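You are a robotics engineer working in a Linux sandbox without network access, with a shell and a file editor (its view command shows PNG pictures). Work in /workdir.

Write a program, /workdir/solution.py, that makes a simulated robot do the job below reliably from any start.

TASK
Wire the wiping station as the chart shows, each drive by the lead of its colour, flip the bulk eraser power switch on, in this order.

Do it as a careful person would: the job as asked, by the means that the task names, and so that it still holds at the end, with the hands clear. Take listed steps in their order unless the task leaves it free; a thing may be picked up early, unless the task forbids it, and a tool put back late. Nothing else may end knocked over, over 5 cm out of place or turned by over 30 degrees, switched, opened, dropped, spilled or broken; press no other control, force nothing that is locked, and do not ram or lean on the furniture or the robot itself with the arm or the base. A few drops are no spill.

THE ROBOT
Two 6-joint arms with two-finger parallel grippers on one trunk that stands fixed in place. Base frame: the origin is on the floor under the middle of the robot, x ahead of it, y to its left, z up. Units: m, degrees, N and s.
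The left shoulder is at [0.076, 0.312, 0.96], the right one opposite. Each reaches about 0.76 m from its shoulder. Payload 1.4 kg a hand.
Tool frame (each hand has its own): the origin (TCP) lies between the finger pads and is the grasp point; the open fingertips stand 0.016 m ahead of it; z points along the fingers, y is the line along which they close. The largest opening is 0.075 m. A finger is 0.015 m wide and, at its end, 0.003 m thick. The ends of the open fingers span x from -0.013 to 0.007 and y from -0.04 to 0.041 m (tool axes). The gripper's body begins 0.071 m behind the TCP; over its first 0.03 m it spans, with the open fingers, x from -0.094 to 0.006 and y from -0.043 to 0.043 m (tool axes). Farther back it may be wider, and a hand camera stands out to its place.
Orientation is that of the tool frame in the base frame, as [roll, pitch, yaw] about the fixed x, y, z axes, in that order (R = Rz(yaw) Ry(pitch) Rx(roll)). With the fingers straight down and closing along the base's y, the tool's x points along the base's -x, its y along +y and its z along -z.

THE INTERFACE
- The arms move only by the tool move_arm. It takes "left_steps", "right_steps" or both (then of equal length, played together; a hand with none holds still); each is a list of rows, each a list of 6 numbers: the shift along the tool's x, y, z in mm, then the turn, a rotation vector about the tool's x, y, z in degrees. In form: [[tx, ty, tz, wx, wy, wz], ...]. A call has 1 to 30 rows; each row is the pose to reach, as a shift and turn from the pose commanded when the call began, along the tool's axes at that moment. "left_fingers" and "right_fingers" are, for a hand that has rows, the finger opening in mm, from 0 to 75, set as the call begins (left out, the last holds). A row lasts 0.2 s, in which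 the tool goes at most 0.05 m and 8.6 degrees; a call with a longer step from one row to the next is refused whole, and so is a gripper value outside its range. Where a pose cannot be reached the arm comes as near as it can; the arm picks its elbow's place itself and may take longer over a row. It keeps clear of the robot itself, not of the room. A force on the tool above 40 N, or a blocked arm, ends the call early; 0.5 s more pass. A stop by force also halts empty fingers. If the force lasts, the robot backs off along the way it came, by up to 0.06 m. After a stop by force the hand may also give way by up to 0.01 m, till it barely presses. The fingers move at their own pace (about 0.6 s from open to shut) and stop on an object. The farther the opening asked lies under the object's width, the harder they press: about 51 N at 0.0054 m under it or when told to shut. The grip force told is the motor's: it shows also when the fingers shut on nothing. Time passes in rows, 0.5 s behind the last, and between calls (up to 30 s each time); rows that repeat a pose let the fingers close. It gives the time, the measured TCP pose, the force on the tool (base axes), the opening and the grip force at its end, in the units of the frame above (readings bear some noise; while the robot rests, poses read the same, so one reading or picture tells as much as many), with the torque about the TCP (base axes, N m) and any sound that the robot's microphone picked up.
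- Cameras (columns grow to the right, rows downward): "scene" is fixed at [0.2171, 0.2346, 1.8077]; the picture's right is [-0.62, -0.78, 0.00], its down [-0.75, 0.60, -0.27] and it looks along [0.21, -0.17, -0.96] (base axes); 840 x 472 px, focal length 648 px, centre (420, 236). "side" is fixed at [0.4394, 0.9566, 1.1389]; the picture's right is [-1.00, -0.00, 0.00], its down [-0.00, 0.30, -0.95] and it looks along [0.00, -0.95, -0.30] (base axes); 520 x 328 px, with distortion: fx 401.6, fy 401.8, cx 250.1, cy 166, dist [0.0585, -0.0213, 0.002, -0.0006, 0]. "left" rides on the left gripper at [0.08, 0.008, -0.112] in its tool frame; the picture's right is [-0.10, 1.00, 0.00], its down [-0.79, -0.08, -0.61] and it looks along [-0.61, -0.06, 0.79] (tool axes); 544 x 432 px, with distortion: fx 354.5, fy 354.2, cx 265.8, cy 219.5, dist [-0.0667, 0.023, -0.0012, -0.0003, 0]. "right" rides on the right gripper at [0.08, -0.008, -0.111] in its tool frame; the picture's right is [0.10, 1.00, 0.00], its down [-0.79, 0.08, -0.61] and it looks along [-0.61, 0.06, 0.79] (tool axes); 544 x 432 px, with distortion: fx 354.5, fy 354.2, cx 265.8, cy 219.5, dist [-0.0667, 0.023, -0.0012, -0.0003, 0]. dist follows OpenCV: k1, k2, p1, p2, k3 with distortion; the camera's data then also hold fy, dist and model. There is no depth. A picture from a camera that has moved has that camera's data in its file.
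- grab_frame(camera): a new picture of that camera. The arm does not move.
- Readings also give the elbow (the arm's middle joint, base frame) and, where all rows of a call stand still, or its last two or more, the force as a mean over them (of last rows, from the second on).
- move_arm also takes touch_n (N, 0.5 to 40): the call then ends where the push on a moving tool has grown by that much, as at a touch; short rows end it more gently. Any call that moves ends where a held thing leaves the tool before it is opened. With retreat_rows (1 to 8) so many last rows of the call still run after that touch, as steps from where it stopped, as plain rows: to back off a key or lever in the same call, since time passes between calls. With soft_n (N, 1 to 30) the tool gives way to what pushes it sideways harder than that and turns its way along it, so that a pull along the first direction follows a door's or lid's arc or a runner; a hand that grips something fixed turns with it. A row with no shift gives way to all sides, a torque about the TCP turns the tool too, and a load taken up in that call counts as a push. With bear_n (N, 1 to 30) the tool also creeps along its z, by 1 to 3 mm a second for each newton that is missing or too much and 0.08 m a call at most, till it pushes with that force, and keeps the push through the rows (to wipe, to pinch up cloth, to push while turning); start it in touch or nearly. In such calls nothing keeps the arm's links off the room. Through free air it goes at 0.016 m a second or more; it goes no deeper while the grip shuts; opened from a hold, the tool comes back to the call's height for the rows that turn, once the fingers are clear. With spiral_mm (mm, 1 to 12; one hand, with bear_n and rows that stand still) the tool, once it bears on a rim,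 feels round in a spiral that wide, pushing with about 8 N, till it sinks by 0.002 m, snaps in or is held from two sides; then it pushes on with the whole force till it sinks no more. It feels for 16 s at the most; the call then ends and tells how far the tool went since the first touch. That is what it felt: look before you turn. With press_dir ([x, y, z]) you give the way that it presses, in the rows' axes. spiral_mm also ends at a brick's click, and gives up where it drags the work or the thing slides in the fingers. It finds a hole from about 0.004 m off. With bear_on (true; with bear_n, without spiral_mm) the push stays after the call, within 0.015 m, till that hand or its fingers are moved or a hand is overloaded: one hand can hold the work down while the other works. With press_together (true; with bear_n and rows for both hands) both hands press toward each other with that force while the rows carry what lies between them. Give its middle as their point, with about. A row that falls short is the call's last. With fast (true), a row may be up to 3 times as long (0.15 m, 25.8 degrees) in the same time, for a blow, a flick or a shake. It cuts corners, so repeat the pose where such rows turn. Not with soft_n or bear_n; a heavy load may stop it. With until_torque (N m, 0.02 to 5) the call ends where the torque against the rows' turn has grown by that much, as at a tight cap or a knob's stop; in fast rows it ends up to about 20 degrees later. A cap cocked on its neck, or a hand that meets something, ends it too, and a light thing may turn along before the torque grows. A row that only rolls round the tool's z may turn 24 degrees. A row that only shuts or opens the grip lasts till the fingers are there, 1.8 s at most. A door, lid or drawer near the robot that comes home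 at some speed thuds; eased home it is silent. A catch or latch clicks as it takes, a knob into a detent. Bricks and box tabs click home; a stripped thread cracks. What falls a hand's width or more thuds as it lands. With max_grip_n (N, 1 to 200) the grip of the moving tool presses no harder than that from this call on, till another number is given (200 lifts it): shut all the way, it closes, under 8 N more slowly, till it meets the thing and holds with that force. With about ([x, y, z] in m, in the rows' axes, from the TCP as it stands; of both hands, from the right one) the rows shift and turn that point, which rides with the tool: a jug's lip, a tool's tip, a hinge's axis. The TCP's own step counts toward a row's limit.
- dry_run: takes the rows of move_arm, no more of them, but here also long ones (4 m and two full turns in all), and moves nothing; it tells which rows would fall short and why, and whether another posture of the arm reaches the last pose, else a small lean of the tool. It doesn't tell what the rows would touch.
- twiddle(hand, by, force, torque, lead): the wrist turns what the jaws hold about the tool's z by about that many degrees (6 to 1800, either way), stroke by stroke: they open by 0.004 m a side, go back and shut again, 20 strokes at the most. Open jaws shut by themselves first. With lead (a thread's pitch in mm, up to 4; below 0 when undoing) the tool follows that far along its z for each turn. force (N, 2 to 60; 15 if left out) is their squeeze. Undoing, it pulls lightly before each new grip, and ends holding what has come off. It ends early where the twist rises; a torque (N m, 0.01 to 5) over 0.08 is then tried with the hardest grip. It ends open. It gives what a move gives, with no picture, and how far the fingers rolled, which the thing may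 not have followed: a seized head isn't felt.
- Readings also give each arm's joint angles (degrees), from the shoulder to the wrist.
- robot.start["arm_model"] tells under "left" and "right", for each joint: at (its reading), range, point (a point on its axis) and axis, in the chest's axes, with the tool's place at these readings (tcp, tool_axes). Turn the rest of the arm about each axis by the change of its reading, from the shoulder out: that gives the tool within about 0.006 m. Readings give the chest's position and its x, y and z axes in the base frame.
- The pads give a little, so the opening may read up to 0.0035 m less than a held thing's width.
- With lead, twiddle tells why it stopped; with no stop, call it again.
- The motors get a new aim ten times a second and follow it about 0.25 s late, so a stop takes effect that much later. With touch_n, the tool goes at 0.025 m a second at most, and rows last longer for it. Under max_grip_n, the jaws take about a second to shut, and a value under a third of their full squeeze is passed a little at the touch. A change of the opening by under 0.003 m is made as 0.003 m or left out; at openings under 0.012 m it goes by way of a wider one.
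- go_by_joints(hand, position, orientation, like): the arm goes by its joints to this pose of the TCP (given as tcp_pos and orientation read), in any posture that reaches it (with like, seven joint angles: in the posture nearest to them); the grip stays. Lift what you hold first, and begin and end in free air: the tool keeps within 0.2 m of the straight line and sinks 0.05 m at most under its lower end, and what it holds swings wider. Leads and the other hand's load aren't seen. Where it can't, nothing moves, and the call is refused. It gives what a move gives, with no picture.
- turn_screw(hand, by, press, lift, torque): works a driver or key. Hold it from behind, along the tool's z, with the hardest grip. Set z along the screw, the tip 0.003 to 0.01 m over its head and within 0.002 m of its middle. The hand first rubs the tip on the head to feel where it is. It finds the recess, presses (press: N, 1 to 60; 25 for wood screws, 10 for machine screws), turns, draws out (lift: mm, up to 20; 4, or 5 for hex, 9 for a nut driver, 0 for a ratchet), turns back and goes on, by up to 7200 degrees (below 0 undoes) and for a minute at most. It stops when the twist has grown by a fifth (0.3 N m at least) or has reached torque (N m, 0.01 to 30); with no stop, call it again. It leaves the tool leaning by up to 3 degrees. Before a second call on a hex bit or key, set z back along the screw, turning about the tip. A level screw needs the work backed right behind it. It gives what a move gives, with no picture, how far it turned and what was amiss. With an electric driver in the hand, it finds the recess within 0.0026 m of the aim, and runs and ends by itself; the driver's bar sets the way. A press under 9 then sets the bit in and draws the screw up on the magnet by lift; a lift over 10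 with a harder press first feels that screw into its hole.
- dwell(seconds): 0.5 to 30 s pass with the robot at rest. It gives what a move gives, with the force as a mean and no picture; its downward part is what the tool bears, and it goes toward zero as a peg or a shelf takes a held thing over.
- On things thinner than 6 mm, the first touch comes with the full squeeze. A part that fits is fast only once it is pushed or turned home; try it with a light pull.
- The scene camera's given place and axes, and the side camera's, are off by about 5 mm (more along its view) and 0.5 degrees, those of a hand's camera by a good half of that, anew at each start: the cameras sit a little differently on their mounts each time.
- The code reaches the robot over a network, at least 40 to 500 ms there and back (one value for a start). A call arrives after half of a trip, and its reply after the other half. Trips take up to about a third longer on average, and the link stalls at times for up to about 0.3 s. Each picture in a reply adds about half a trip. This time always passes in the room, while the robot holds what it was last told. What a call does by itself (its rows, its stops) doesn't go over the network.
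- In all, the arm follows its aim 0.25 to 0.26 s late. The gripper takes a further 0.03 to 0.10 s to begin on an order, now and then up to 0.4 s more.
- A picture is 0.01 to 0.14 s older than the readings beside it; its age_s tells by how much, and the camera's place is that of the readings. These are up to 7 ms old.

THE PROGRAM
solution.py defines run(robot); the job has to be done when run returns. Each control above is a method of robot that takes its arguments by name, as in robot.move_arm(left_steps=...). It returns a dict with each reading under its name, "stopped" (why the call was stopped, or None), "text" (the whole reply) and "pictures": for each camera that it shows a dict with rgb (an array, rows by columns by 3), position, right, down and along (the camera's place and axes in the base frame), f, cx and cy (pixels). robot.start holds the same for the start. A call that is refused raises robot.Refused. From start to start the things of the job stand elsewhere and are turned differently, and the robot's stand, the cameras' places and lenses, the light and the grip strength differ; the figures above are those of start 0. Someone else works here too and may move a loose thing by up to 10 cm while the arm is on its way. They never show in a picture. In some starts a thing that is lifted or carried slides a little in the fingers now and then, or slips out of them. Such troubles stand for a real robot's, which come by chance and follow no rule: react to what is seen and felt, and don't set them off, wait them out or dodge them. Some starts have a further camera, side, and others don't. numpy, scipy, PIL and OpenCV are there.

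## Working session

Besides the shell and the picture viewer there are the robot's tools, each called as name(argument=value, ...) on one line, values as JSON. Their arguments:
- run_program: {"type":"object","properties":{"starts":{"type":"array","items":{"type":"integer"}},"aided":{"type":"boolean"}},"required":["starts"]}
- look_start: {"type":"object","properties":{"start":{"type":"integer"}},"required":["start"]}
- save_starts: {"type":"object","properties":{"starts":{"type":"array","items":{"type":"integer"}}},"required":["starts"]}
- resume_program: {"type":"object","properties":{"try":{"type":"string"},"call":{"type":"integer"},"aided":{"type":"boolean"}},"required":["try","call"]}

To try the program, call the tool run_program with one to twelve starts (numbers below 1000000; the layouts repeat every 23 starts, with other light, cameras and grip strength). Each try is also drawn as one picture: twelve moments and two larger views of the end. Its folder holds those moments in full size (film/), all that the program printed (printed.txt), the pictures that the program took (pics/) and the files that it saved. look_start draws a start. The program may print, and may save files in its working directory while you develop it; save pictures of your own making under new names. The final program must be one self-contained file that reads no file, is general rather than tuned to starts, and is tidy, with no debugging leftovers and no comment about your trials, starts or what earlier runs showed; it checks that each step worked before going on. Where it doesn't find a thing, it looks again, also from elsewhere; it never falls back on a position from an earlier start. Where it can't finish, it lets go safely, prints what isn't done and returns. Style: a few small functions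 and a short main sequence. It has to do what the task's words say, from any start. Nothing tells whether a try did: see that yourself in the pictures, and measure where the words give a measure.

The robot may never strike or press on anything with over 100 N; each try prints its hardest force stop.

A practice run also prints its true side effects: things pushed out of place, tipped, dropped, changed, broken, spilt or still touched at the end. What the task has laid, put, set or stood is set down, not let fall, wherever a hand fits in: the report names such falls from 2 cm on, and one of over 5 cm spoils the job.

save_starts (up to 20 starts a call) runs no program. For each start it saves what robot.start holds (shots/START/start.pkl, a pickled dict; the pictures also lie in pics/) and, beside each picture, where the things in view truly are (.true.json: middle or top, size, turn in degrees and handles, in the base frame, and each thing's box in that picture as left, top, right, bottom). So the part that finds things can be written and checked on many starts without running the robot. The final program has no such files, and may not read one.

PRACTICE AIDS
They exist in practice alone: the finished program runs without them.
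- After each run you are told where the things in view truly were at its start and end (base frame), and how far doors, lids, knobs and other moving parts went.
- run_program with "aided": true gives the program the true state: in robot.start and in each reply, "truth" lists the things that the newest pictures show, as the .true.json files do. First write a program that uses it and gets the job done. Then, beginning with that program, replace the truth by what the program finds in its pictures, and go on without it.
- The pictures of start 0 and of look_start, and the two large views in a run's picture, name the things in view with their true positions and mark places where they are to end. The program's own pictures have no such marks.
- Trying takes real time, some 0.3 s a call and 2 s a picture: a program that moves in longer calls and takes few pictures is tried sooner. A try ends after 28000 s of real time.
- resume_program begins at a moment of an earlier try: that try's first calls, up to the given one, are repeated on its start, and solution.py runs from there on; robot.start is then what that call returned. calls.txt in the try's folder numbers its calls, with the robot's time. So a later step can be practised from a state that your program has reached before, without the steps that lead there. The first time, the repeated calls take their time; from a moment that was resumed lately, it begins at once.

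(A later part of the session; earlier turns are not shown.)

```bash
cd /workdir && ls && wc -l *.py && cat assemble.py
```

```text
__pycache__
assemble.py
chart.py
core.py
dev.py
dev2.py
dev3.py
devx.py
dv.py
job.py
kin.py
leads.py
old
pics
plug.py
runs
shots
solution.py
start0
station.py
tmp
vis.py
    17 assemble.py
    32 chart.py
   173 core.py
    40 dev.py
    65 dev2.py
     9 dev3.py
    46 devx.py
    93 dv.py
   593 job.py
    45 kin.py
   108 leads.py
    86 plug.py
  1215 solution.py
    94 station.py
   138 vis.py
  2754 total
"""assemble.py dbg|clean [extra.py] -> solution.py"""
import sys,re
HEAD='"""Wires the wiping station as its chart shows, then flips the eraser\'s power switch on."""\n'
mode=sys.argv[1]; head=[]; body=[]
for m in ('core','vis','station','leads','plug','chart','job'):
    L=[]
    for l in open(m+'.py').read().split('\n'):
        if re.match(r'from (core|vis|station|leads|plug|chart) import',l): continue
        if re.match(r'(from|import) ',l): head.append(l); continue
        if l.endswith('#D') and mode=='clean': continue
        L.append(l)
    body.append('\n'.join(L).strip('\n'))
std=sorted(l for l in set(head) if re.search('collections|contextlib|copy|itertools',l)); third=sorted(set(head)-set(std),key=lambda l:(l[0]=='f',l))
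out=HEAD+'\n'.join(std)+'\n\n'+'\n'.join(third)+'\n\n'+'\n\n\n'.join(body)+'\n'
if mode!='clean': out+='\n'+open('devx.py').read()
for f in sys.argv[2:]: out+='\n'+open(f).read()
open('solution.py','w').write(out); print(len(out.split('\n')),'lines')
```

```bash
cd /workdir && cat core.py
```

```text
from contextlib import suppress
import numpy as np
import cv2
from scipy.spatial.transform import Rotation

SIDES = ("left", "right")
SIGN = {"left": 1, "right": -1}
OTHER = {"left": "right", "right": "left"}
TABLE = 0.74


def rot(*degrees):
    return Rotation.from_rotvec(np.ravel(degrees), degrees=True).as_matrix()


def turn_of(R):
    return Rotation.from_matrix(R[:3, :3]).as_rotvec(degrees=True)


def frame(p=(0, 0, 0), R=np.eye(3)):
    T = np.eye(4)
    T[:3, :3], T[:3, 3] = R, p
    return T


def at(T, points):
    return np.asarray(points) @ T[:3, :3].T + T[:3, 3]


def up(T, dz):
    return frame([0, 0, dz]) @ T


inv = np.linalg.inv
norm = np.linalg.norm
DOWN = np.diag([-1.0, 1, -1])


def tool(p, yaw, lean):
    """Tool pose with the fingers leaning from straight down toward the heading yaw."""
    return frame(p, rot(0, 0, yaw) @ rot(0, -lean, 0) @ DOWN)


WRIST = np.array([-0.044, 0, -0.1663])
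UPPER, FORE, NECK = 0.264, np.array([0.245, 0, 0.06]), 0.074
BEND = np.degrees(np.arctan2(FORE[2], FORE[0]))
LOW = np.array([-140, -88, BEND, -88, -88, -118])
HIGH = np.array([140, 118, 175, 88, 88, 118])
STIFFNESS = np.array([80, 80, 80, 10, 10, 10])
FRICTION = np.array([0.35, 0.7, 1.0, 1.55, 1.2, 1.35])
STICTION = np.array([0.45, 1.1, -1.0, 1.1, 0.9, 1.2])


def base(side):
    return np.array([0.06, 0.3 * SIGN[side], 0.96])


def forward(side, q):
    fore, neck = q[1] + q[2] - 90, q[1] + q[2] + q[3] - 180
    wrist = [0.02, 0, 0] + rot(0, q[1], 0)[:, 2] * UPPER + rot(0, fore, 0) @ FORE - rot(0, neck, 0)[:, 2] * NECK
    R = Rotation.from_euler("ZYX", [q[0], neck, q[4]], degrees=True).as_matrix() @ rot(0, 0, q[5]) @ DOWN
    return frame(base(side) + rot(0, 0, q[0]) @ wrist - R @ WRIST, R)


def joints(side, T):
    """Joint angles for a tool pose; where it is too far away, those of the stretched arm."""
    wrist = at(T, WRIST) - base(side)
    pan = np.degrees(np.arctan2(wrist[1], wrist[0]))
    neck, roll, spin = Rotation.from_matrix(rot(0, 0, -pan) @ T[:3, :3] @ DOWN).as_euler("YXZ")
    out, high = np.hypot(*wrist[:2]) - 0.02 + NECK * np.sin(neck), wrist[2] + NECK * np.cos(neck)
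    fore = norm(FORE)
    cos = np.clip((out ** 2 + high ** 2 - UPPER ** 2 - fore ** 2) / (2 * UPPER * fore), -1, 0.997)
    elbow = np.arccos(cos)
    lift = np.arctan2(out, high) - np.arctan2(fore * np.sin(elbow), UPPER + fore * cos)
    return np.r_[pan, np.degrees([lift, elbow, neck - lift - elbow, roll, spin]) + [0, BEND, 180 - BEND, 0, 0]]


def slack(side, T):
    """Degrees left to the nearest joint limit."""
    q = joints(side, T)
    return np.minimum(q - LOW, HIGH - q).min()


def pushing(side, T, point, force):
    """Joint aims with which the soft arm stays at T and exerts force at a point of the tool."""
    q = joints(side, T)
    lever = [(at(forward(side, q + 0.01 * e), point) - at(T, point)) / np.radians(0.01) for e in np.eye(6)]
    return q + np.degrees(np.array(lever) @ force / STIFFNESS)


def read_pose(state, side):
    return frame(state[side + "_tcp_pos"], Rotation.from_euler("xyz", state[side + "_orientation"], degrees=True).as_matrix())


class Rig:
    """The robot, with how far its joints lie off their readings, and the joint angles that each arm was last told."""

    def __init__(self, robot):
        self.robot, self.state, self.aim, self.heard = robot, robot.start, {}, ""
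        self.offset = {side: np.zeros(6) for side in SIDES}
        for side in SIDES:
            self.anchor(side)

    def corrected(self, side, T):
        return forward(side, joints(side, T) + self.offset[side])

    def pose(self, side):
        return self.corrected(side, read_pose(self.state, side))

    def aimed(self, side):
        return forward(side, self.aim[side])

    def width(self, side):
        return self.state[side + "_grip_width"]

    def anchor(self, side):
        """Tells the arm to be where it is, so that its aim is known."""
        self.aim[side] = joints(side, self.pose(side))
        with suppress(self.robot.Refused):
            self.state = self.robot.go_by_joints(hand=side, position=self.state[side + "_tcp_pos"],
                                                 orientation=self.state[side + "_orientation"])

    def steps(self, side, rows):
        """The arm's own form of rows of joint angles, of which the last becomes its aim."""
        told = np.clip(np.array(rows) - self.offset[side], LOW + [1, 1, 3, 1, 1, 1], HIGH - 1)
        begin, self.aim[side] = forward(side, self.aim[side] - self.offset[side]), told[-1] + self.offset[side]
        return [np.r_[S[:3, 3] * 1000, turn_of(S)].tolist() for S in (inv(begin) @ forward(side, q) for q in told)]

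    def play(self, paths, fingers=None):
        """Runs rows of joint angles for one or both arms; False if the robot stopped early."""
        count = max(map(len, paths.values()))
        for first in range(0, count, 30):
            call = {side + "_fingers": mm for side, mm in (fingers or {}).items() if first == 0}
            for side, path in paths.items():
                call[side + "_steps"] = self.steps(side, (list(path) + [path[-1]] * count)[first:min(first + 30, count)])
            try:
                self.state = self.robot.move_arm(fast=True, **call)
            except self.robot.Refused:
                self.state = dict(self.state, stopped="refused", heard=None)
            self.heard += str(self.state.get("heard") or "")
            if self.state["stopped"] or "out of reach" in self.state["text"]:
                for side in paths:
                    self.anchor(side)
                return False
        return True

    def path(self, side, poses, speed=0.4):
        """Rows that ease through the poses at about this top speed."""
        knots = np.array([self.aim[side]] + [joints(side, T) for T in poses])
        fine = np.concatenate([np.linspace(a, b, 12, endpoint=False) for a, b in zip(knots, knots[1:])] + [knots[-1:]])
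        places = [forward(side, q) for q in fine]
        steps = [max(norm(a[:3, 3] - b[:3, 3]), norm(turn_of(inv(a) @ b)) * 0.0055, 1e-6)
                 for a, b in zip(places, places[1:])]
        way = np.r_[0, np.cumsum(steps)]
        count = int(np.ceil(way[-1] / (0.2 * speed) * 1.3))
        t = np.arange(1, count + 1) / count
        done = (t - 0.3 * np.sin(2 * np.pi * t) / (2 * np.pi)) * way[-1]
        return list(np.array([np.interp(done, way, q) for q in fine.T]).T)

    def move(self, side, *poses, speed=0.4, fingers=None, settle=False):
        rows = self.path(side, poses, speed)
        if settle:
            rows += shake(rows[-1])
        return self.play({side: rows}, None if fingers is None else {side: fingers})

    def grip(self, side, mm):
        self.play({side: [self.aim[side]]}, {side: mm})
        return self.width(side)


def shake(q):
    """A dying shake about q, which frees the joints from their stiction."""
    return [q + a * STICTION for a in (1.4, 1.4, -1.2, -1.2, 1.0, 1.0, -0.8, -0.8, 0.6, 0.6, 0)]
```

```bash
cd /workdir && sed -n 1,330p job.py
```

```text
from plug import *
from leads import *
from chart import *

GRIP = np.array([-0.0038, 0, 0.0117])
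LEAN = 54
HANG = np.array([0.395, 0.03, 0.875])
SEARCH = np.array([[0, 0.04, 0], [0, -0.04, 0], [0, 0, 0.04], [0, 0, -0.03]])
PATIENCE = 2400


def heading_of(T):
    return np.degrees(np.arctan2(-T[0, 1], T[1, 1]))


def lean_of(T):
    return np.degrees(np.arctan2(norm(T[:2, 2]), -T[2, 2]))


def grasp(point, heading, back=0.0, rise=0.0, lean=LEAN):
    """The tool's pose for holding an upright plug at this point, or back from there and above."""
    return tool(point + rot(0, 0, heading) @ [-back, 0, rise], heading, lean) @ frame(-GRIP)


HELD = inv(grasp(np.zeros(3), 0))


class Lost(Exception):
    """A hand has lost its end of the lead, or has to take it anew."""

    def __init__(self, side):
        self.side = side


class Arms(Rig):
    """The rig with its hand cameras, calibrated on the fingers, and with what the hands hold."""

    def __init__(self, robot):
        self.state, self.mount, self.error, self.holds = robot.start, {}, {}, {}
        for side in SIDES:
            picture = robot.start["pictures"][side]
            self.mount[side] = inv(self.pose(side)) @ placed(picture)
            view = View(picture, self.mount[side])
            view.free[330:] = 0
            seen, _ = fit(view, fingers(self.width(side)), view.hand, [0.003, 0.003, 0.004, 0.3, 0.3, 0.3], (25, 8, 3))
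            self.error[side] = inv(view.hand) @ seen
        super().__init__(robot)

    def play(self, paths, fingers=None):
        for side in fingers or {}:
            self.holds.pop(side, None)
        done = super().play(paths, fingers)
        for side, thing in list(self.holds.items()):
            if self.width(side) < {"cable": 0.0003, "plug": 0.013}[thing]:
                print("SLIPPED", side, thing, self.width(side))  #D
                del self.holds[side]
                raise Lost(side)
        return done

    def wait(self, seconds):
        self.state = self.robot.dwell(seconds=seconds)

    def lag(self, side):
        """How far the hand is held above its aim."""
        return self.pose(side)[2, 3] - self.aimed(side)[2, 3]

    def look(self, side):
        picture = self.robot.grab_frame(camera=side)["pictures"][side]
        return View(picture, self.mount[side], self.error[side], self.width(side))

    def look_past_fingers(self, side, T):
        """One view from T, put together from a picture with shut and one with open fingers."""
        self.play({side: self.path(side, [T]) + [joints(side, T)] * 2}, {side: 0})
        shut = self.look(side)
        self.grip(side, 75)
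        view = self.look(side)
        both, fill = shut.free * view.free > 0, shut.free > view.free
        view.rgb[fill], view.free[fill] = shut.rgb[fill] * view.rgb[both].mean(0) / shut.rgb[both].mean(0), 1
        return view

    def together(self, poses, speed=0.3):
        """Moves both arms through their poses in the same time."""
        paths = {side: np.array(self.path(side, poses[side], speed)) for side in poses}
        count = max(map(len, paths.values()))
        for side, path in paths.items():
            rows, times = np.r_[[self.aim[side]], path], np.linspace(0, len(path), count + 1)[1:]
            paths[side] = list(np.array([np.interp(times, range(len(rows)), q) for q in rows.T]).T)
        return self.play(paths)


def home(side):
    return tool([0.3, 0.28 * SIGN[side], 1.04], 0, 30)


def leave_start(arms):
    """Brings both hands home, over whatever stands beside the table."""
    ways = {side: [home(side)] for side in SIDES}
    for side in SIDES:
        y = arms.pose(side)[1, 3]
        if abs(y) > 0.5:
            ways[side][:0] = tool([0.25, y, 1.13], 15 * SIGN[side], 55), up(home(side), 0.06)
    arms.together(ways, 0.4)


class Station:
    """The rack's pose as each arm reads it, the hub's pose beside it, what goes where, and what is plugged in."""

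    def __init__(self):
        self.rack, self.hub, self.drives, self.ports, self.seated = {}, None, None, None, set()

    def survey(self, arms, side):
        for point in ((0.37, 0.04, 0.96), (0.35, 0.08, 0.97), (0.38, 0, 0.95), (0.36, 0.04, 1.0)):
            view = arms.look_past_fingers(side, tool(point, 0, 22))
            rack, order, quality = find_rack(view)
            hub, digits = find_hub(view, rack)
            print("survey", side, rack[:3, 3], turn_of(rack), order, quality, hub[:3, 3], turn_of(hub), digits)  #D
            if quality > 0.7 and digits >= 5:
                self.rack[side], self.hub, self.drives = rack, inv(rack) @ hub, order
                break
        for y, yaw in np.array([(0.05, 0), (0.15, -10)]) * SIGN[side]:
            if not self.ports:
                self.ports = read_chart(arms.look_past_fingers(side, tool([0.43, y, 1.07], yaw, 40)))
                print("chart", self.ports)  #D
        arms.move(side, home(side))

    def table(self, side):
        return (self.rack[side] @ self.hub)[2, 3] - 0.029

    def socket(self, side, colour, end):
        if end == "drive":
            return self.rack[side] @ frame(DRIVES[self.drives.index(colour)])
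        return self.rack[side] @ self.hub @ frame(PORTS[self.ports.index(colour)])

    def refit(self, side, view, end):
        """Corrects the arm's reading of the station from a close view of the drives, and of the hub's digits."""
        rack, quality = fit(view, rack_parts(self.drives), self.rack[side], [0.008] * 3 + [2] * 3, (40, 20, 8, 3))
        self.dbg = round(quality, 2)  #D
        if quality > 0.5:
            self.rack[side] = rack
        if end == "hub":
            spread = np.array([0.001, 0.0003, 0.002, 0.15, 0.15, 0.15]) if quality > 0.5 else [0.003] * 3 + [0.3] * 3
            self.rack[side] = fit_digits(view, self.rack[side] @ self.hub, spread)[0] @ inv(self.hub)


def touch_table(arms, side, T):
    """Lowers the fingertips to T and on until the table holds them back, and gives its height."""
    give = T[2, 3] - forward(side, pushing(side, T, FINGERTIP, [0, 0, -8]))[2, 3]
    for depth in (0.008, 0.018, 0.028):
        arms.move(side, up(T, -give - depth), speed=0.1)
        if arms.lag(side) > 0.85 * give + 0.001:
            break
    return min(at(arms.pose(side), [[0.006, 0, 0.016], [-0.007, 0, 0.016]])[:, 2])


def pinch(arms, side, plan):
    """Takes a lead by its cable and lifts it a little."""
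    opening, trim = float(np.clip(2000 * plan.room - 18, 14, 36)), np.zeros(3)
    arms.move(side, up(plan.pose, 0.07), fingers=75)
    view = arms.look(side)
    T = aim_pinch(view, plan)
    for attempt in range(3):
        if T is None:
            break
        arms.move(side, frame(trim) @ up(T, 0.03), fingers=opening, settle=plan.room < 0.02)
        height, now = touch_table(arms, side, frame(trim) @ T), arms.pose(side)
        T = aim_pinch(view, plan._replace(pose=up(T, height - at(T, FINGERTIP)[2])))
        if T is None:
            break
        off = at(inv(now), T[:3, 3])
        print("  touch", round(height, 4), "off", off, opening)  #D
        if abs(off[1]) * 1000 > max(opening / 2 - 7, 3) and attempt < 2:
            trim += now[:3, 1] * off[1] * [0.8, 0.8, 0]
            arms.move(side, up(now, 0.02))
            continue
        arms.play({side: [joints(side, up(arms.aimed(side), -0.004))] * 3}, {side: 0})
        arms.move(side, up(now, 0.06), speed=0.15)
        print("  pinched", arms.width(side))  #D
        if 0.0003 < arms.width(side) < 0.0045:
            arms.holds[side] = "cable"
            return True
        arms.move(side, up(now, 0.01))
        arms.grip(side, opening)
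        break
    arms.move(side, up(plan.pose, 0.07))
    return False


def lay_down(arms, side, station):
    """Lays what a hand may still hold on the table at its side."""
    print("LAY DOWN", side)  #D
    arms.holds.pop(side, None)
    s, now = SIGN[side], arms.aimed(side)
    high = tool([0.43, 0.04 + 0.33 * s, min(now[2, 3], 1.08)], 0, np.interp(now[2, 3], (0.85, 1.08), (10, 50)))
    arms.move(side, high, tool([0.44, 0.04 + 0.24 * s, station.table(side) + 0.03], 0, 20), speed=0.2)
    arms.grip(side, 40)
    arms.move(side, up(arms.aimed(side), 0.1), home(side))


def pick_lead(arms, station, colours, sides):
    """Looks over the table until a hand has pinched one of these leads behind a plug; gives the hand and the pinch."""
    for x, y in ((0.49, 0.35), (0.42, 0.2), (0.55, 0.33)):
        for side in list(sides):
            s = SIGN[side]
            for attempt in range(4):
                view = arms.look_past_fingers(side, tool([x, 0.04 + y * s, 0.93], -90 * s, -8))
                middle = [x + 0.03, 0.04 + (y - 0.12) * s, station.table(side) + 0.003]
                plan = plan_pinch(side, view, middle, colours, station.rack[side], station.rack[side] @ station.hub)
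                if not plan:
                    sides.reverse()
                    break
                print("plan", side, plan.colour, plan.pose[:3, 3], plan.way, round(plan.room, 3), np.round(plan_pinch.dbg[:3], 1))  #D
                if pinch(arms, side, plan):
                    if plan.way:
                        return side, plan
                    lay_down(arms, side, station)
                arms.move(side, tool([0.45, 0.04 + y * s, 0.93], 0, 0))
            arms.move(side, home(side))
    return None, None


def find_hanging(view, colour, guess, far):
    """A hanging plug within far of the guess; the surer the guess, the less its tilt is doubted."""
    ray = (guess[:3, 3] - view.eye[:3, 3]) * [1, 1, 0]
    ray /= norm(ray)
    rolls = np.degrees(np.cross([0, 0, 1], guess[:3, 2]) @ ray) + np.array([-6, 0, 6] if far < 0.03 else [-14, -7, 0, 7, 14])
    turns = [rot(ray * roll) @ rot(0, 0, yaw) for roll in rolls for yaw in range(0, 180, 30)]
    return find_plug(view, colour, frame(guess[:3, 3]), far, turns, [0.008] * 3 + [5, 5, 15])


def find_held(views):
    """The pose in the hand of a plug that the fingers have centred: its blank face and its tip show how high it sits."""
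    grid = sheet((-0.0044, -0.036), (0.0045, 0.026), 0.0002)[..., [2, 0, 1]] + EDGE * [1, 0, 0]
    shades = [np.sqrt(sample(view.rgb, view.pixels(at(view.hand @ HELD, grid)))).mean(0) for view in views]
    edges = np.exp(np.mean([np.log(norm(gaussian_filter1d(shade, 1, 0, 1), axis=1) + 0.01) for shade in shades], 0)) ** 0.5
    near = maximum_filter1d(edges, 7)
    score = lambda k: near[k] + near[k + 42] + 0.5 * near[k + 162] - 4 * edges[k + 58:k + 150].mean() - edges[k + 7:k + 35].mean()
    end = max(range(8, 140), key=score)
    end += edges[end - 6:end + 7].argmax() - 6
    return HELD @ frame([0, 0, grid[0, end, 2] - EDGE[2]])


def watching(point, heading, near=False):
    return grasp(point, heading, *((0.04, 0.06) if near else (0.09, 0.09)), 45)


def facing(side, plug):
    """The heading, of the two, at which this hand takes the plug by its narrow sides."""
    return (heading_of(plug) + 55 * SIGN[side] + 90) % 180 - 90 - 55 * SIGN[side]


def present(arms, side, plug):
    """Turns and shifts the other hand if this one cannot take the plug that hangs from it; gives the plug's new pose."""
    other, s = OTHER[side], SIGN[side]
    moves = [frame(HANG, rot(0, 0, turn)) @ frame(-plug[:3, 3]) for turn in range(-90, 91, 5)]
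    strain = lambda M: abs(facing(side, M @ plug) + 50 * s)
    move = min(moves, key=lambda M: max(strain(M), abs(heading_of(M @ arms.aimed(other)) - 45 * s)) + 0.3 * strain(M))
    if strain(np.eye(4)) < max(50, strain(move) + 12) and norm(plug[:3, 3] - HANG) < 0.055:
        return plug
    print("  present", turn_of(move), HANG - plug[:3, 3])  #D
    arms.together({other: [move @ arms.aimed(other)], side: [watching(HANG, facing(side, move @ plug))]}, 0.15)
    arms.wait(1.5)
    return move @ plug


def spot(arms, side, colour):
    """The pose of the hanging plug, once two close looks agree on it; None if it does not show."""
    plug, near, heading, search = frame(HANG), False, -60 * SIGN[side], list(SEARCH)
    arms.move(side, watching(HANG, heading), fingers=75)
    arms.wait(1)
    for look in range(10):
        seen, quality = find_hanging(arms.look(side), colour, plug, 0.02 if near else 0.07)
        print("  hang", seen[:3, 3], round(facing(side, seen)), round(180 - lean_of(seen)), np.round(find_plug.dbg, 2), arms.robot.near(colour, seen))  #D
        if quality > 1.4:
            steady = near and norm(seen[:3, 3] - plug[:3, 3]) < 0.005 and abs(facing(side, seen) - heading) < 10
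            plug = present(arms, side, seen)
            near, heading = plug is seen, facing(side, plug)
            if steady and near:
                return plug
            turn = np.linspace(heading_of(arms.aimed(side)), heading, 5)[1:]
            arms.move(side, *[watching(plug[:3, 3], h, near) for h in turn])
        elif search:
            near, plug = False, frame(plug[:3, 3] if near else HANG + rot(0, 0, heading) @ search.pop(0))
            arms.move(side, watching(plug[:3, 3], heading))
        else:
            break


def comb(arms, side, point):
    """Straightens a hanging cable: the fingers close loosely round it and slide down until they pull on its plug."""
    fork = lambda z: tool(np.r_[point[:2], HANG[2] + z], -60 * SIGN[side], 78) @ frame([0, 0, 0.02])
    arms.move(side, fork(0.08), fingers=75, speed=0.2)
    arms.look(OTHER[side])  #D
    arms.grip(side, 6)
    arms.look(side)  #D
    for z in (-0.005, -0.02, -0.035):
        arms.move(side, fork(z), speed=0.12)
        print("  comb", z, round(arms.lag(side), 4), round(arms.lag(OTHER[side]), 4), arms.width(side))  #D
        if arms.lag(side) > 0.01:
            break
    arms.look(side), arms.robot.grab_frame(camera="scene")  #D
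    arms.move(side, fork(0.04), speed=0.12)
    arms.grip(side, 75)
    arms.look(OTHER[side])  #D


def catch(arms, side, colour):
    """Takes the plug that hangs from the other hand."""
    for attempt in range(5):
        plug, width = spot(arms, side, colour), 0
        point = HANG if plug is None else plug[:3, 3]
        if plug is not None and lean_of(plug) > 164 - 3 * attempt:
            arms.move(side, grasp(point, facing(side, plug), -0.004, 0.003, LEAN + 2), fingers=50, speed=0.2, settle=True)
            width = arms.grip(side, 0)
            view = arms.look(side)  #D
            print("CAUGHT", width, round((inv(HELD) @ find_held([view]))[2, 3] * 1000, 1), arms.robot.near(colour, view.hand @ HELD))  #D
            if 0.0156 < width < 0.0165 + 0.0001 * attempt:
                arms.holds[side] = "plug"
                return True
            arms.grip(side, 60)
            arms.move(side, watching(point, facing(side, plug), True), fingers=75)
        if not 0.015 < width < 0.02:
            comb(arms, side, point)
    return False


def raised(side):
    """The pose in which the other end of a lead, held by a plug, hangs ready."""
    return grasp(HANG + [0.003, 0.035 * SIGN[side], 0.285], -70 * SIGN[side])
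```

```bash
cd /workdir && sed -n 330,600p job.py
```

```text
def ready(side):
    return grasp(HANG + [0.02, 0.09 * SIGN[side], 0.14], -30 * SIGN[side])


def hand_over(arms, side, plan):
    """From a pinched cable to the far plug in the other hand, with the near plug hanging from it."""
    other, s = OTHER[side], SIGN[side]
    place = lambda x, y, z, yaw, lean: tool(HANG + [x, y * s, z], yaw * s, lean)
    arms.move(side, tool([0.45, arms.aimed(side)[1, 3], 0.95], 0.6 * heading_of(plan.pose), 15), speed=0.3)
    top = 0.305 - plan.way
    arms.together({side: [place(0.01, 0.24, top, -10, 50), place(-0.035, 0.035, top, -50, 60)], other: [watching(HANG, 60 * s)]}, 0.25)
    if not catch(arms, other, plan.colour):
        return False
    arms.together({side: [place(0, 0.11, 0.15, -60, 60), place(-0.008, 0.012, plan.way + 0.005, -60, 78)],
                   other: [place(0, -0.08, 0.13, 70, 54), raised(other)]}, 0.2)
    comb(arms, side, HANG)
    return True


class Plugging:
    """A held plug at its socket. Places are those of its tip, in the socket's axes."""

    def __init__(self, arms, side, station, colour, end):
        self.arms, self.side, self.station, self.target = arms, side, station, (colour, end)
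        self.held, self.socket = HELD, station.socket(side, colour, end)
        self.trim, self.depths = np.zeros(3), []

    def pose(self, place, tilt=0):
        return self.socket @ frame(place, rot(0, tilt, 0)) @ frame(-TIP) @ inv(self.held)

    def place(self):
        return at(inv(self.socket) @ self.arms.pose(self.side) @ self.held, TIP)

    def row(self, place, force, going=(0, 0, 0), tilt=0):
        """Joint aims for exerting a force at a place, with what the joints' friction takes when the tip is on its way."""
        T = self.pose(place, tilt)
        way = joints(self.side, self.pose(place + 0.001 * np.array(going), tilt)) - joints(self.side, T)
        return pushing(self.side, T, at(self.held, TIP), self.socket[:3, :3] @ force) + FRICTION * np.tanh(way / 0.03)

    def look(self):
        view = self.arms.look(self.side)
        self.station.refit(self.side, view, self.target[1])
        self.seen = inv(self.station.socket(self.side, *self.target)) @ view.hand
        print("  ", *self.target, self.arms.robot.tag, "q", self.station.dbg, "miss", (self.miss() * 1000).round(1), turn_of(self.seen @ self.held).round(1), self.arms.heard, self.arms.robot.near(self.target[0], view.hand @ self.held))  #D
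        return view

    def miss(self):
        return at(self.seen @ self.held, TIP)

    def approach(self, *places):
        """Looks at the socket from these places, and gives the views."""
        views = []
        for place in places:
            self.arms.move(self.side, self.pose(place), speed=0.25)
            views.append(self.look())
            self.socket = self.station.socket(self.side, *self.target)
        return views

    def gauge(self, aside):
        views = self.approach((-0.04, 8 * aside, 0.035 + 8 * aside), (0.004, 0, 0.016 + 5 * aside))
        self.held = self.gauged = find_held(views)
        self.depths = []
        print("   held", (inv(HELD) @ self.held)[2, 3] * 1000, self.arms.width(self.side))  #D

    def land(self, place):
        """Sets the tip down. That it stands on the top tells how far ahead in the fingers the plug is."""
        aim = place + self.trim
        hover = self.arms.path(self.side, [self.pose(aim + [0, 0, 0.006])], 0.15)
        self.arms.play({self.side: hover + shake(hover[-1]) + [self.row(aim, [0, 0, -f], (0, 0, -1)) for f in (0, 2, 4, 4)]})
        before = at(self.held, TIP)
        view = self.look()
        edge = at(self.gauged, EDGE)
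        ray = (edge - at(inv(view.hand), view.eye[:3, 3])) * [1, 0, 1]
        self.depths.append(np.clip(-at(self.seen, edge)[2] / (self.seen[2, :3] @ ray), -0.04, 0.06))
        self.held = frame(ray * np.median(self.depths + [max(self.depths)])) @ self.gauged
        self.landed = aim + self.seen[:3, :3] @ (at(self.held, TIP) - before)
        self.trim = self.trim + (place - self.miss() + self.landed - aim) * [1, 1, 0] * (0.9 if len(self.depths) == 1 else 0.6)
        print("      depths", np.round(self.depths, 3) * 150, "miss", (self.miss() * 1000).round(1))  #D

    def draw_back(self):
        """Drags the tip over the socket's mouth and presses."""
        x = self.miss()[0]
        rows = [self.row(self.landed - [way, 0, 0], [-3.6, 0, -4], (-1, 0, 0)) for way in np.linspace(0, x + 0.007, 8)]
        presses = ((0.005, 7), (0.002, 10), (0, 10), (0, 10), (0, 4))
        self.arms.play({self.side: rows + [self.row(self.landed - [x + way, 0, 0], [0, 0, -f], (0, 0, -1)) for way, f in presses]})
        self.look()

    def enter(self, aside):
        """Sets the plug down behind the socket and draws it back until it drops in."""
        self.gauge(aside)
        for attempt in range(4):
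            self.land(np.array([0.005, aside, 0]))
            x, y, z = self.miss()
            if z > -0.0017 and abs(y - aside) < 0.0012 and 0 < x < 0.01:
                self.draw_back()
            if self.miss()[2] < -0.0017:
                return True
        return False

    def grip_higher(self):
        """Moves the fingers up the entered plug, so that their tips do not hold it off the socket."""
        arms, side, now = self.arms, self.side, self.arms.pose(self.side)
        arms.play({side: [joints(side, now)]}, {side: 26})
        arms.move(side, up(now, 0.007), settle=True)
        self.held = inv(arms.pose(side)) @ now @ self.held
        arms.grip(side, 0)
        arms.holds[side] = "plug"

    def seat(self):
        """Pushes the entered plug home, rocking it, until it snaps in."""
        steps = ((0.5, 0), (1, 0), (1, 0), (1, 4), (1, 4), (1, -4), (1, -4), (0.5, 0), (0, 0), (0, 0))
        for force in (17, 22, 26, 28):
            if "snap" in self.arms.heard or self.miss()[2] > -0.0015:
                break
            if force == 26 and self.miss()[2] < -0.004 and (inv(HELD) @ self.held)[2, 3] > 0:
                self.grip_higher()
            place = self.place() - [0, 0, 0.002]
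            self.arms.play({self.side: [self.row(place, [0, 0, -share * force], tilt=tilt) for share, tilt in steps]})
            print("SEAT", force, self.arms.heard)  #D
            self.look()
        return "snap" in self.arms.heard

    def pull_out(self):
        """Draws the plug out of the socket; False if it is fast."""
        for force in (8, 18, 27):
            place = self.place()
            steps = ((0, 0.5), (0, 1), (0, 1), (0, 1), (0.01, 0.5), (0.025, 0))
            self.arms.play({self.side: [self.row(place + [0, 0, z], [0, 0, share * force]) for z, share in steps]})
            print("PULL", force, self.place() - place, self.arms.heard)  #D
            if self.place()[2] > place[2] + 0.014:
                return True
        self.arms.move(self.side, self.pose(place))
        return False

    def leave(self):
        self.arms.play({self.side: [joints(self.side, self.arms.pose(self.side))]}, {self.side: 32})
        self.arms.move(self.side, self.pose((-0.035, 0, 0.002)), self.pose((-0.08, 0, 0.035)), home(self.side), speed=0.3)


def plug_in(arms, side, station, colour, end):
    """Puts the held plug into its socket and lets go of it."""
    plug, arms.heard = Plugging(arms, side, station, colour, end), ""
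    for aside in (0, 0.0007, -0.0007):
        if plug.enter(aside) and (plug.seat() or not plug.pull_out()):
            station.seated.add((colour, end))
            return plug.leave()
    raise Lost(side)


def unplug(arms, side, station, colour):
    """Takes a lead's plug out of its drive again."""
    print("UNPLUG", side, colour)  #D
    plug = Plugging(arms, side, station, colour, "drive")
    arms.move(side, plug.pose((-0.08, 0, 0.035)), fingers=36)
    plug.approach((-0.04, 0, 0.015), (-0.025, 0, 0))
    arms.move(side, plug.pose((0.002, 0, -0.006)), speed=0.15, settle=True)
    if 0.015 < arms.grip(side, 0) < 0.0175 and plug.pull_out():
        arms.holds[side] = "plug"
        station.seated.remove((colour, "drive"))
    else:
        plug.leave()


def drive_hand(station, colour):
    """The hand that takes a lead's end to its drive, so that both ends are in easy reach."""
    reach = lambda side, end: slack(side, station.socket(side, colour, end) @ frame([0, 0, 0.03]) @ inv(HELD))
    return max(SIDES, key=lambda side: min(reach(side, "drive"), reach(OTHER[side], "hub")))


def connect(arms, station, colour):
    """With one plug in each hand: the drive's end first, then the hub's."""
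    side = drive_hand(station, colour)
    other, s = OTHER[side], SIGN[side]
    drive, port = station.socket(side, colour, "drive")[:3, 3], station.socket(other, colour, "hub")[:3, 3]
    arms.together({side: [ready(side), grasp(drive + [-0.08, 0, 0.11], 0)],
                   other: [ready(other), grasp(drive + [-0.08, -0.17 * s, 0.14], 30 * s, lean=40)]}, 0.25)
    plug_in(arms, side, station, colour, "drive")
    arms.move(other, grasp(port + [-0.07, 0, 0.13], 0), speed=0.25)
    plug_in(arms, other, station, colour, "hub")


def hang_again(arms, station, colour, side):
    """Lets this hand's end of the lead hang from the other hand once more; False if that hand has no plug."""
    other = OTHER[side]
    print("HANG AGAIN", side, arms.holds)  #D
    if side not in arms.holds:
        arms.grip(side, 40)
    if (colour, "drive") in station.seated:
        arms.move(side, up(arms.aimed(side), 0.04), ready(side))
        unplug(arms, other, station, colour)
    if arms.holds.get(other) != "plug":
        return False
    arms.together({k: [up(arms.aimed(k), 0.04), ready(k)] for k in SIDES}, 0.2)
    arms.together({other: [raised(other)], side: [grasp(HANG, -60 * SIGN[side], 0, 0.02) if side in arms.holds else watching(HANG, -60 * SIGN[side])]}, 0.2)
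    arms.grip(side, 75)
    comb(arms, side, HANG)
    return True


def wire(arms, station, side, plan):
    """From a pinched lead to both its ends in their sockets; where that fails, the lead is laid on the table again."""
    for attempt in range(4):
        try:
            hanging = hang_again(arms, station, plan.colour, side) if attempt else hand_over(arms, side, plan)
            if not (hanging and catch(arms, side, plan.colour)):
                break
            arms.robot.check("both", arms, station, plan.colour, side)  #D
            return connect(arms, station, plan.colour)
        except Lost as lost:
            side = lost.side
    let_go(arms, station)


def let_go(arms, station):
    """Frees both hands, of which the last lays down what it holds."""
    order, arms.holds = sorted(SIDES, key=lambda side: (side in arms.holds, arms.width(side) < 0.02)), {}
    arms.grip(order[0], 60)
    arms.move(order[0], arms.aimed(order[0]) @ frame([0, 0, -0.05]), home(order[0]))
    lay_down(arms, order[1], station)


def switch_on(arms, station):
    """Pushes the lever away from the robot, and looks whether it leans that way."""
    side = "right"
    hub = lambda: station.rack[side] @ station.hub
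    aim = lambda x, z=0.007: hub() @ tool(SWITCH + [x, 0, z], 0, 50) @ frame(-FINGERTIP)
    for force in (12, 18, 26):
        arms.move(side, aim(-0.06, 0.1), aim(-0.04, 0.02), fingers=0)
        station.refit(side, arms.look(side), "hub")
        arms.move(side, aim(-0.022), settle=True)
        arms.heard = ""  #D
        push = lambda share: pushing(side, aim(-0.008), FINGERTIP, hub()[:3, :3] @ [share * force, 0, -0.2 * share * force])
        arms.play({side: [push(share) for share in (0, 0.25, 0.5, 0.75, 1, 1, 1, 0.5, 0)]})
        arms.look(side)  #D
        arms.move(side, aim(-0.04, 0.025), aim(-0.06, 0.1))
        view = arms.look_past_fingers(side, tool([0.37, 0, 0.97], 0, 22))
        station.refit(side, view, "hub")
        print("SWITCH", force, arms.heard, station.dbg, switch_lean(view, hub()))  #D
        if switch_lean(view, hub()) > 0:
            break
    arms.move(side, home(side))
    return switch_lean(view, hub()) > 0


def run(robot):
    arms, station, sides = Arms(robot), Station(), list(SIDES)
    sides = sides[::robot.first]  #D
    leave_start(arms)
    for side in SIDES:
        station.survey(arms, side)
    if len(station.rack) < 2 or not station.ports:
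        return print("Nothing done: the station or its chart was not found.")
    todo = lambda: [colour for colour in station.ports if (colour, "hub") not in station.seated]
    while todo() and arms.state["t"] < PATIENCE:
        side, plan = pick_lead(arms, station, todo(), sides)
        if not plan:
            break
        wire(arms, station, side, plan)
        robot.grab_frame(camera="scene"), robot.check("done", arms, station, plan.colour, side)  #D
    if todo():
        print("Not done: the leads", ", ".join(todo()), "are not wired, and the switch is still off.")
    elif not switch_on(arms, station):
        print("Not done: all leads are wired, but the switch is still off.")
```

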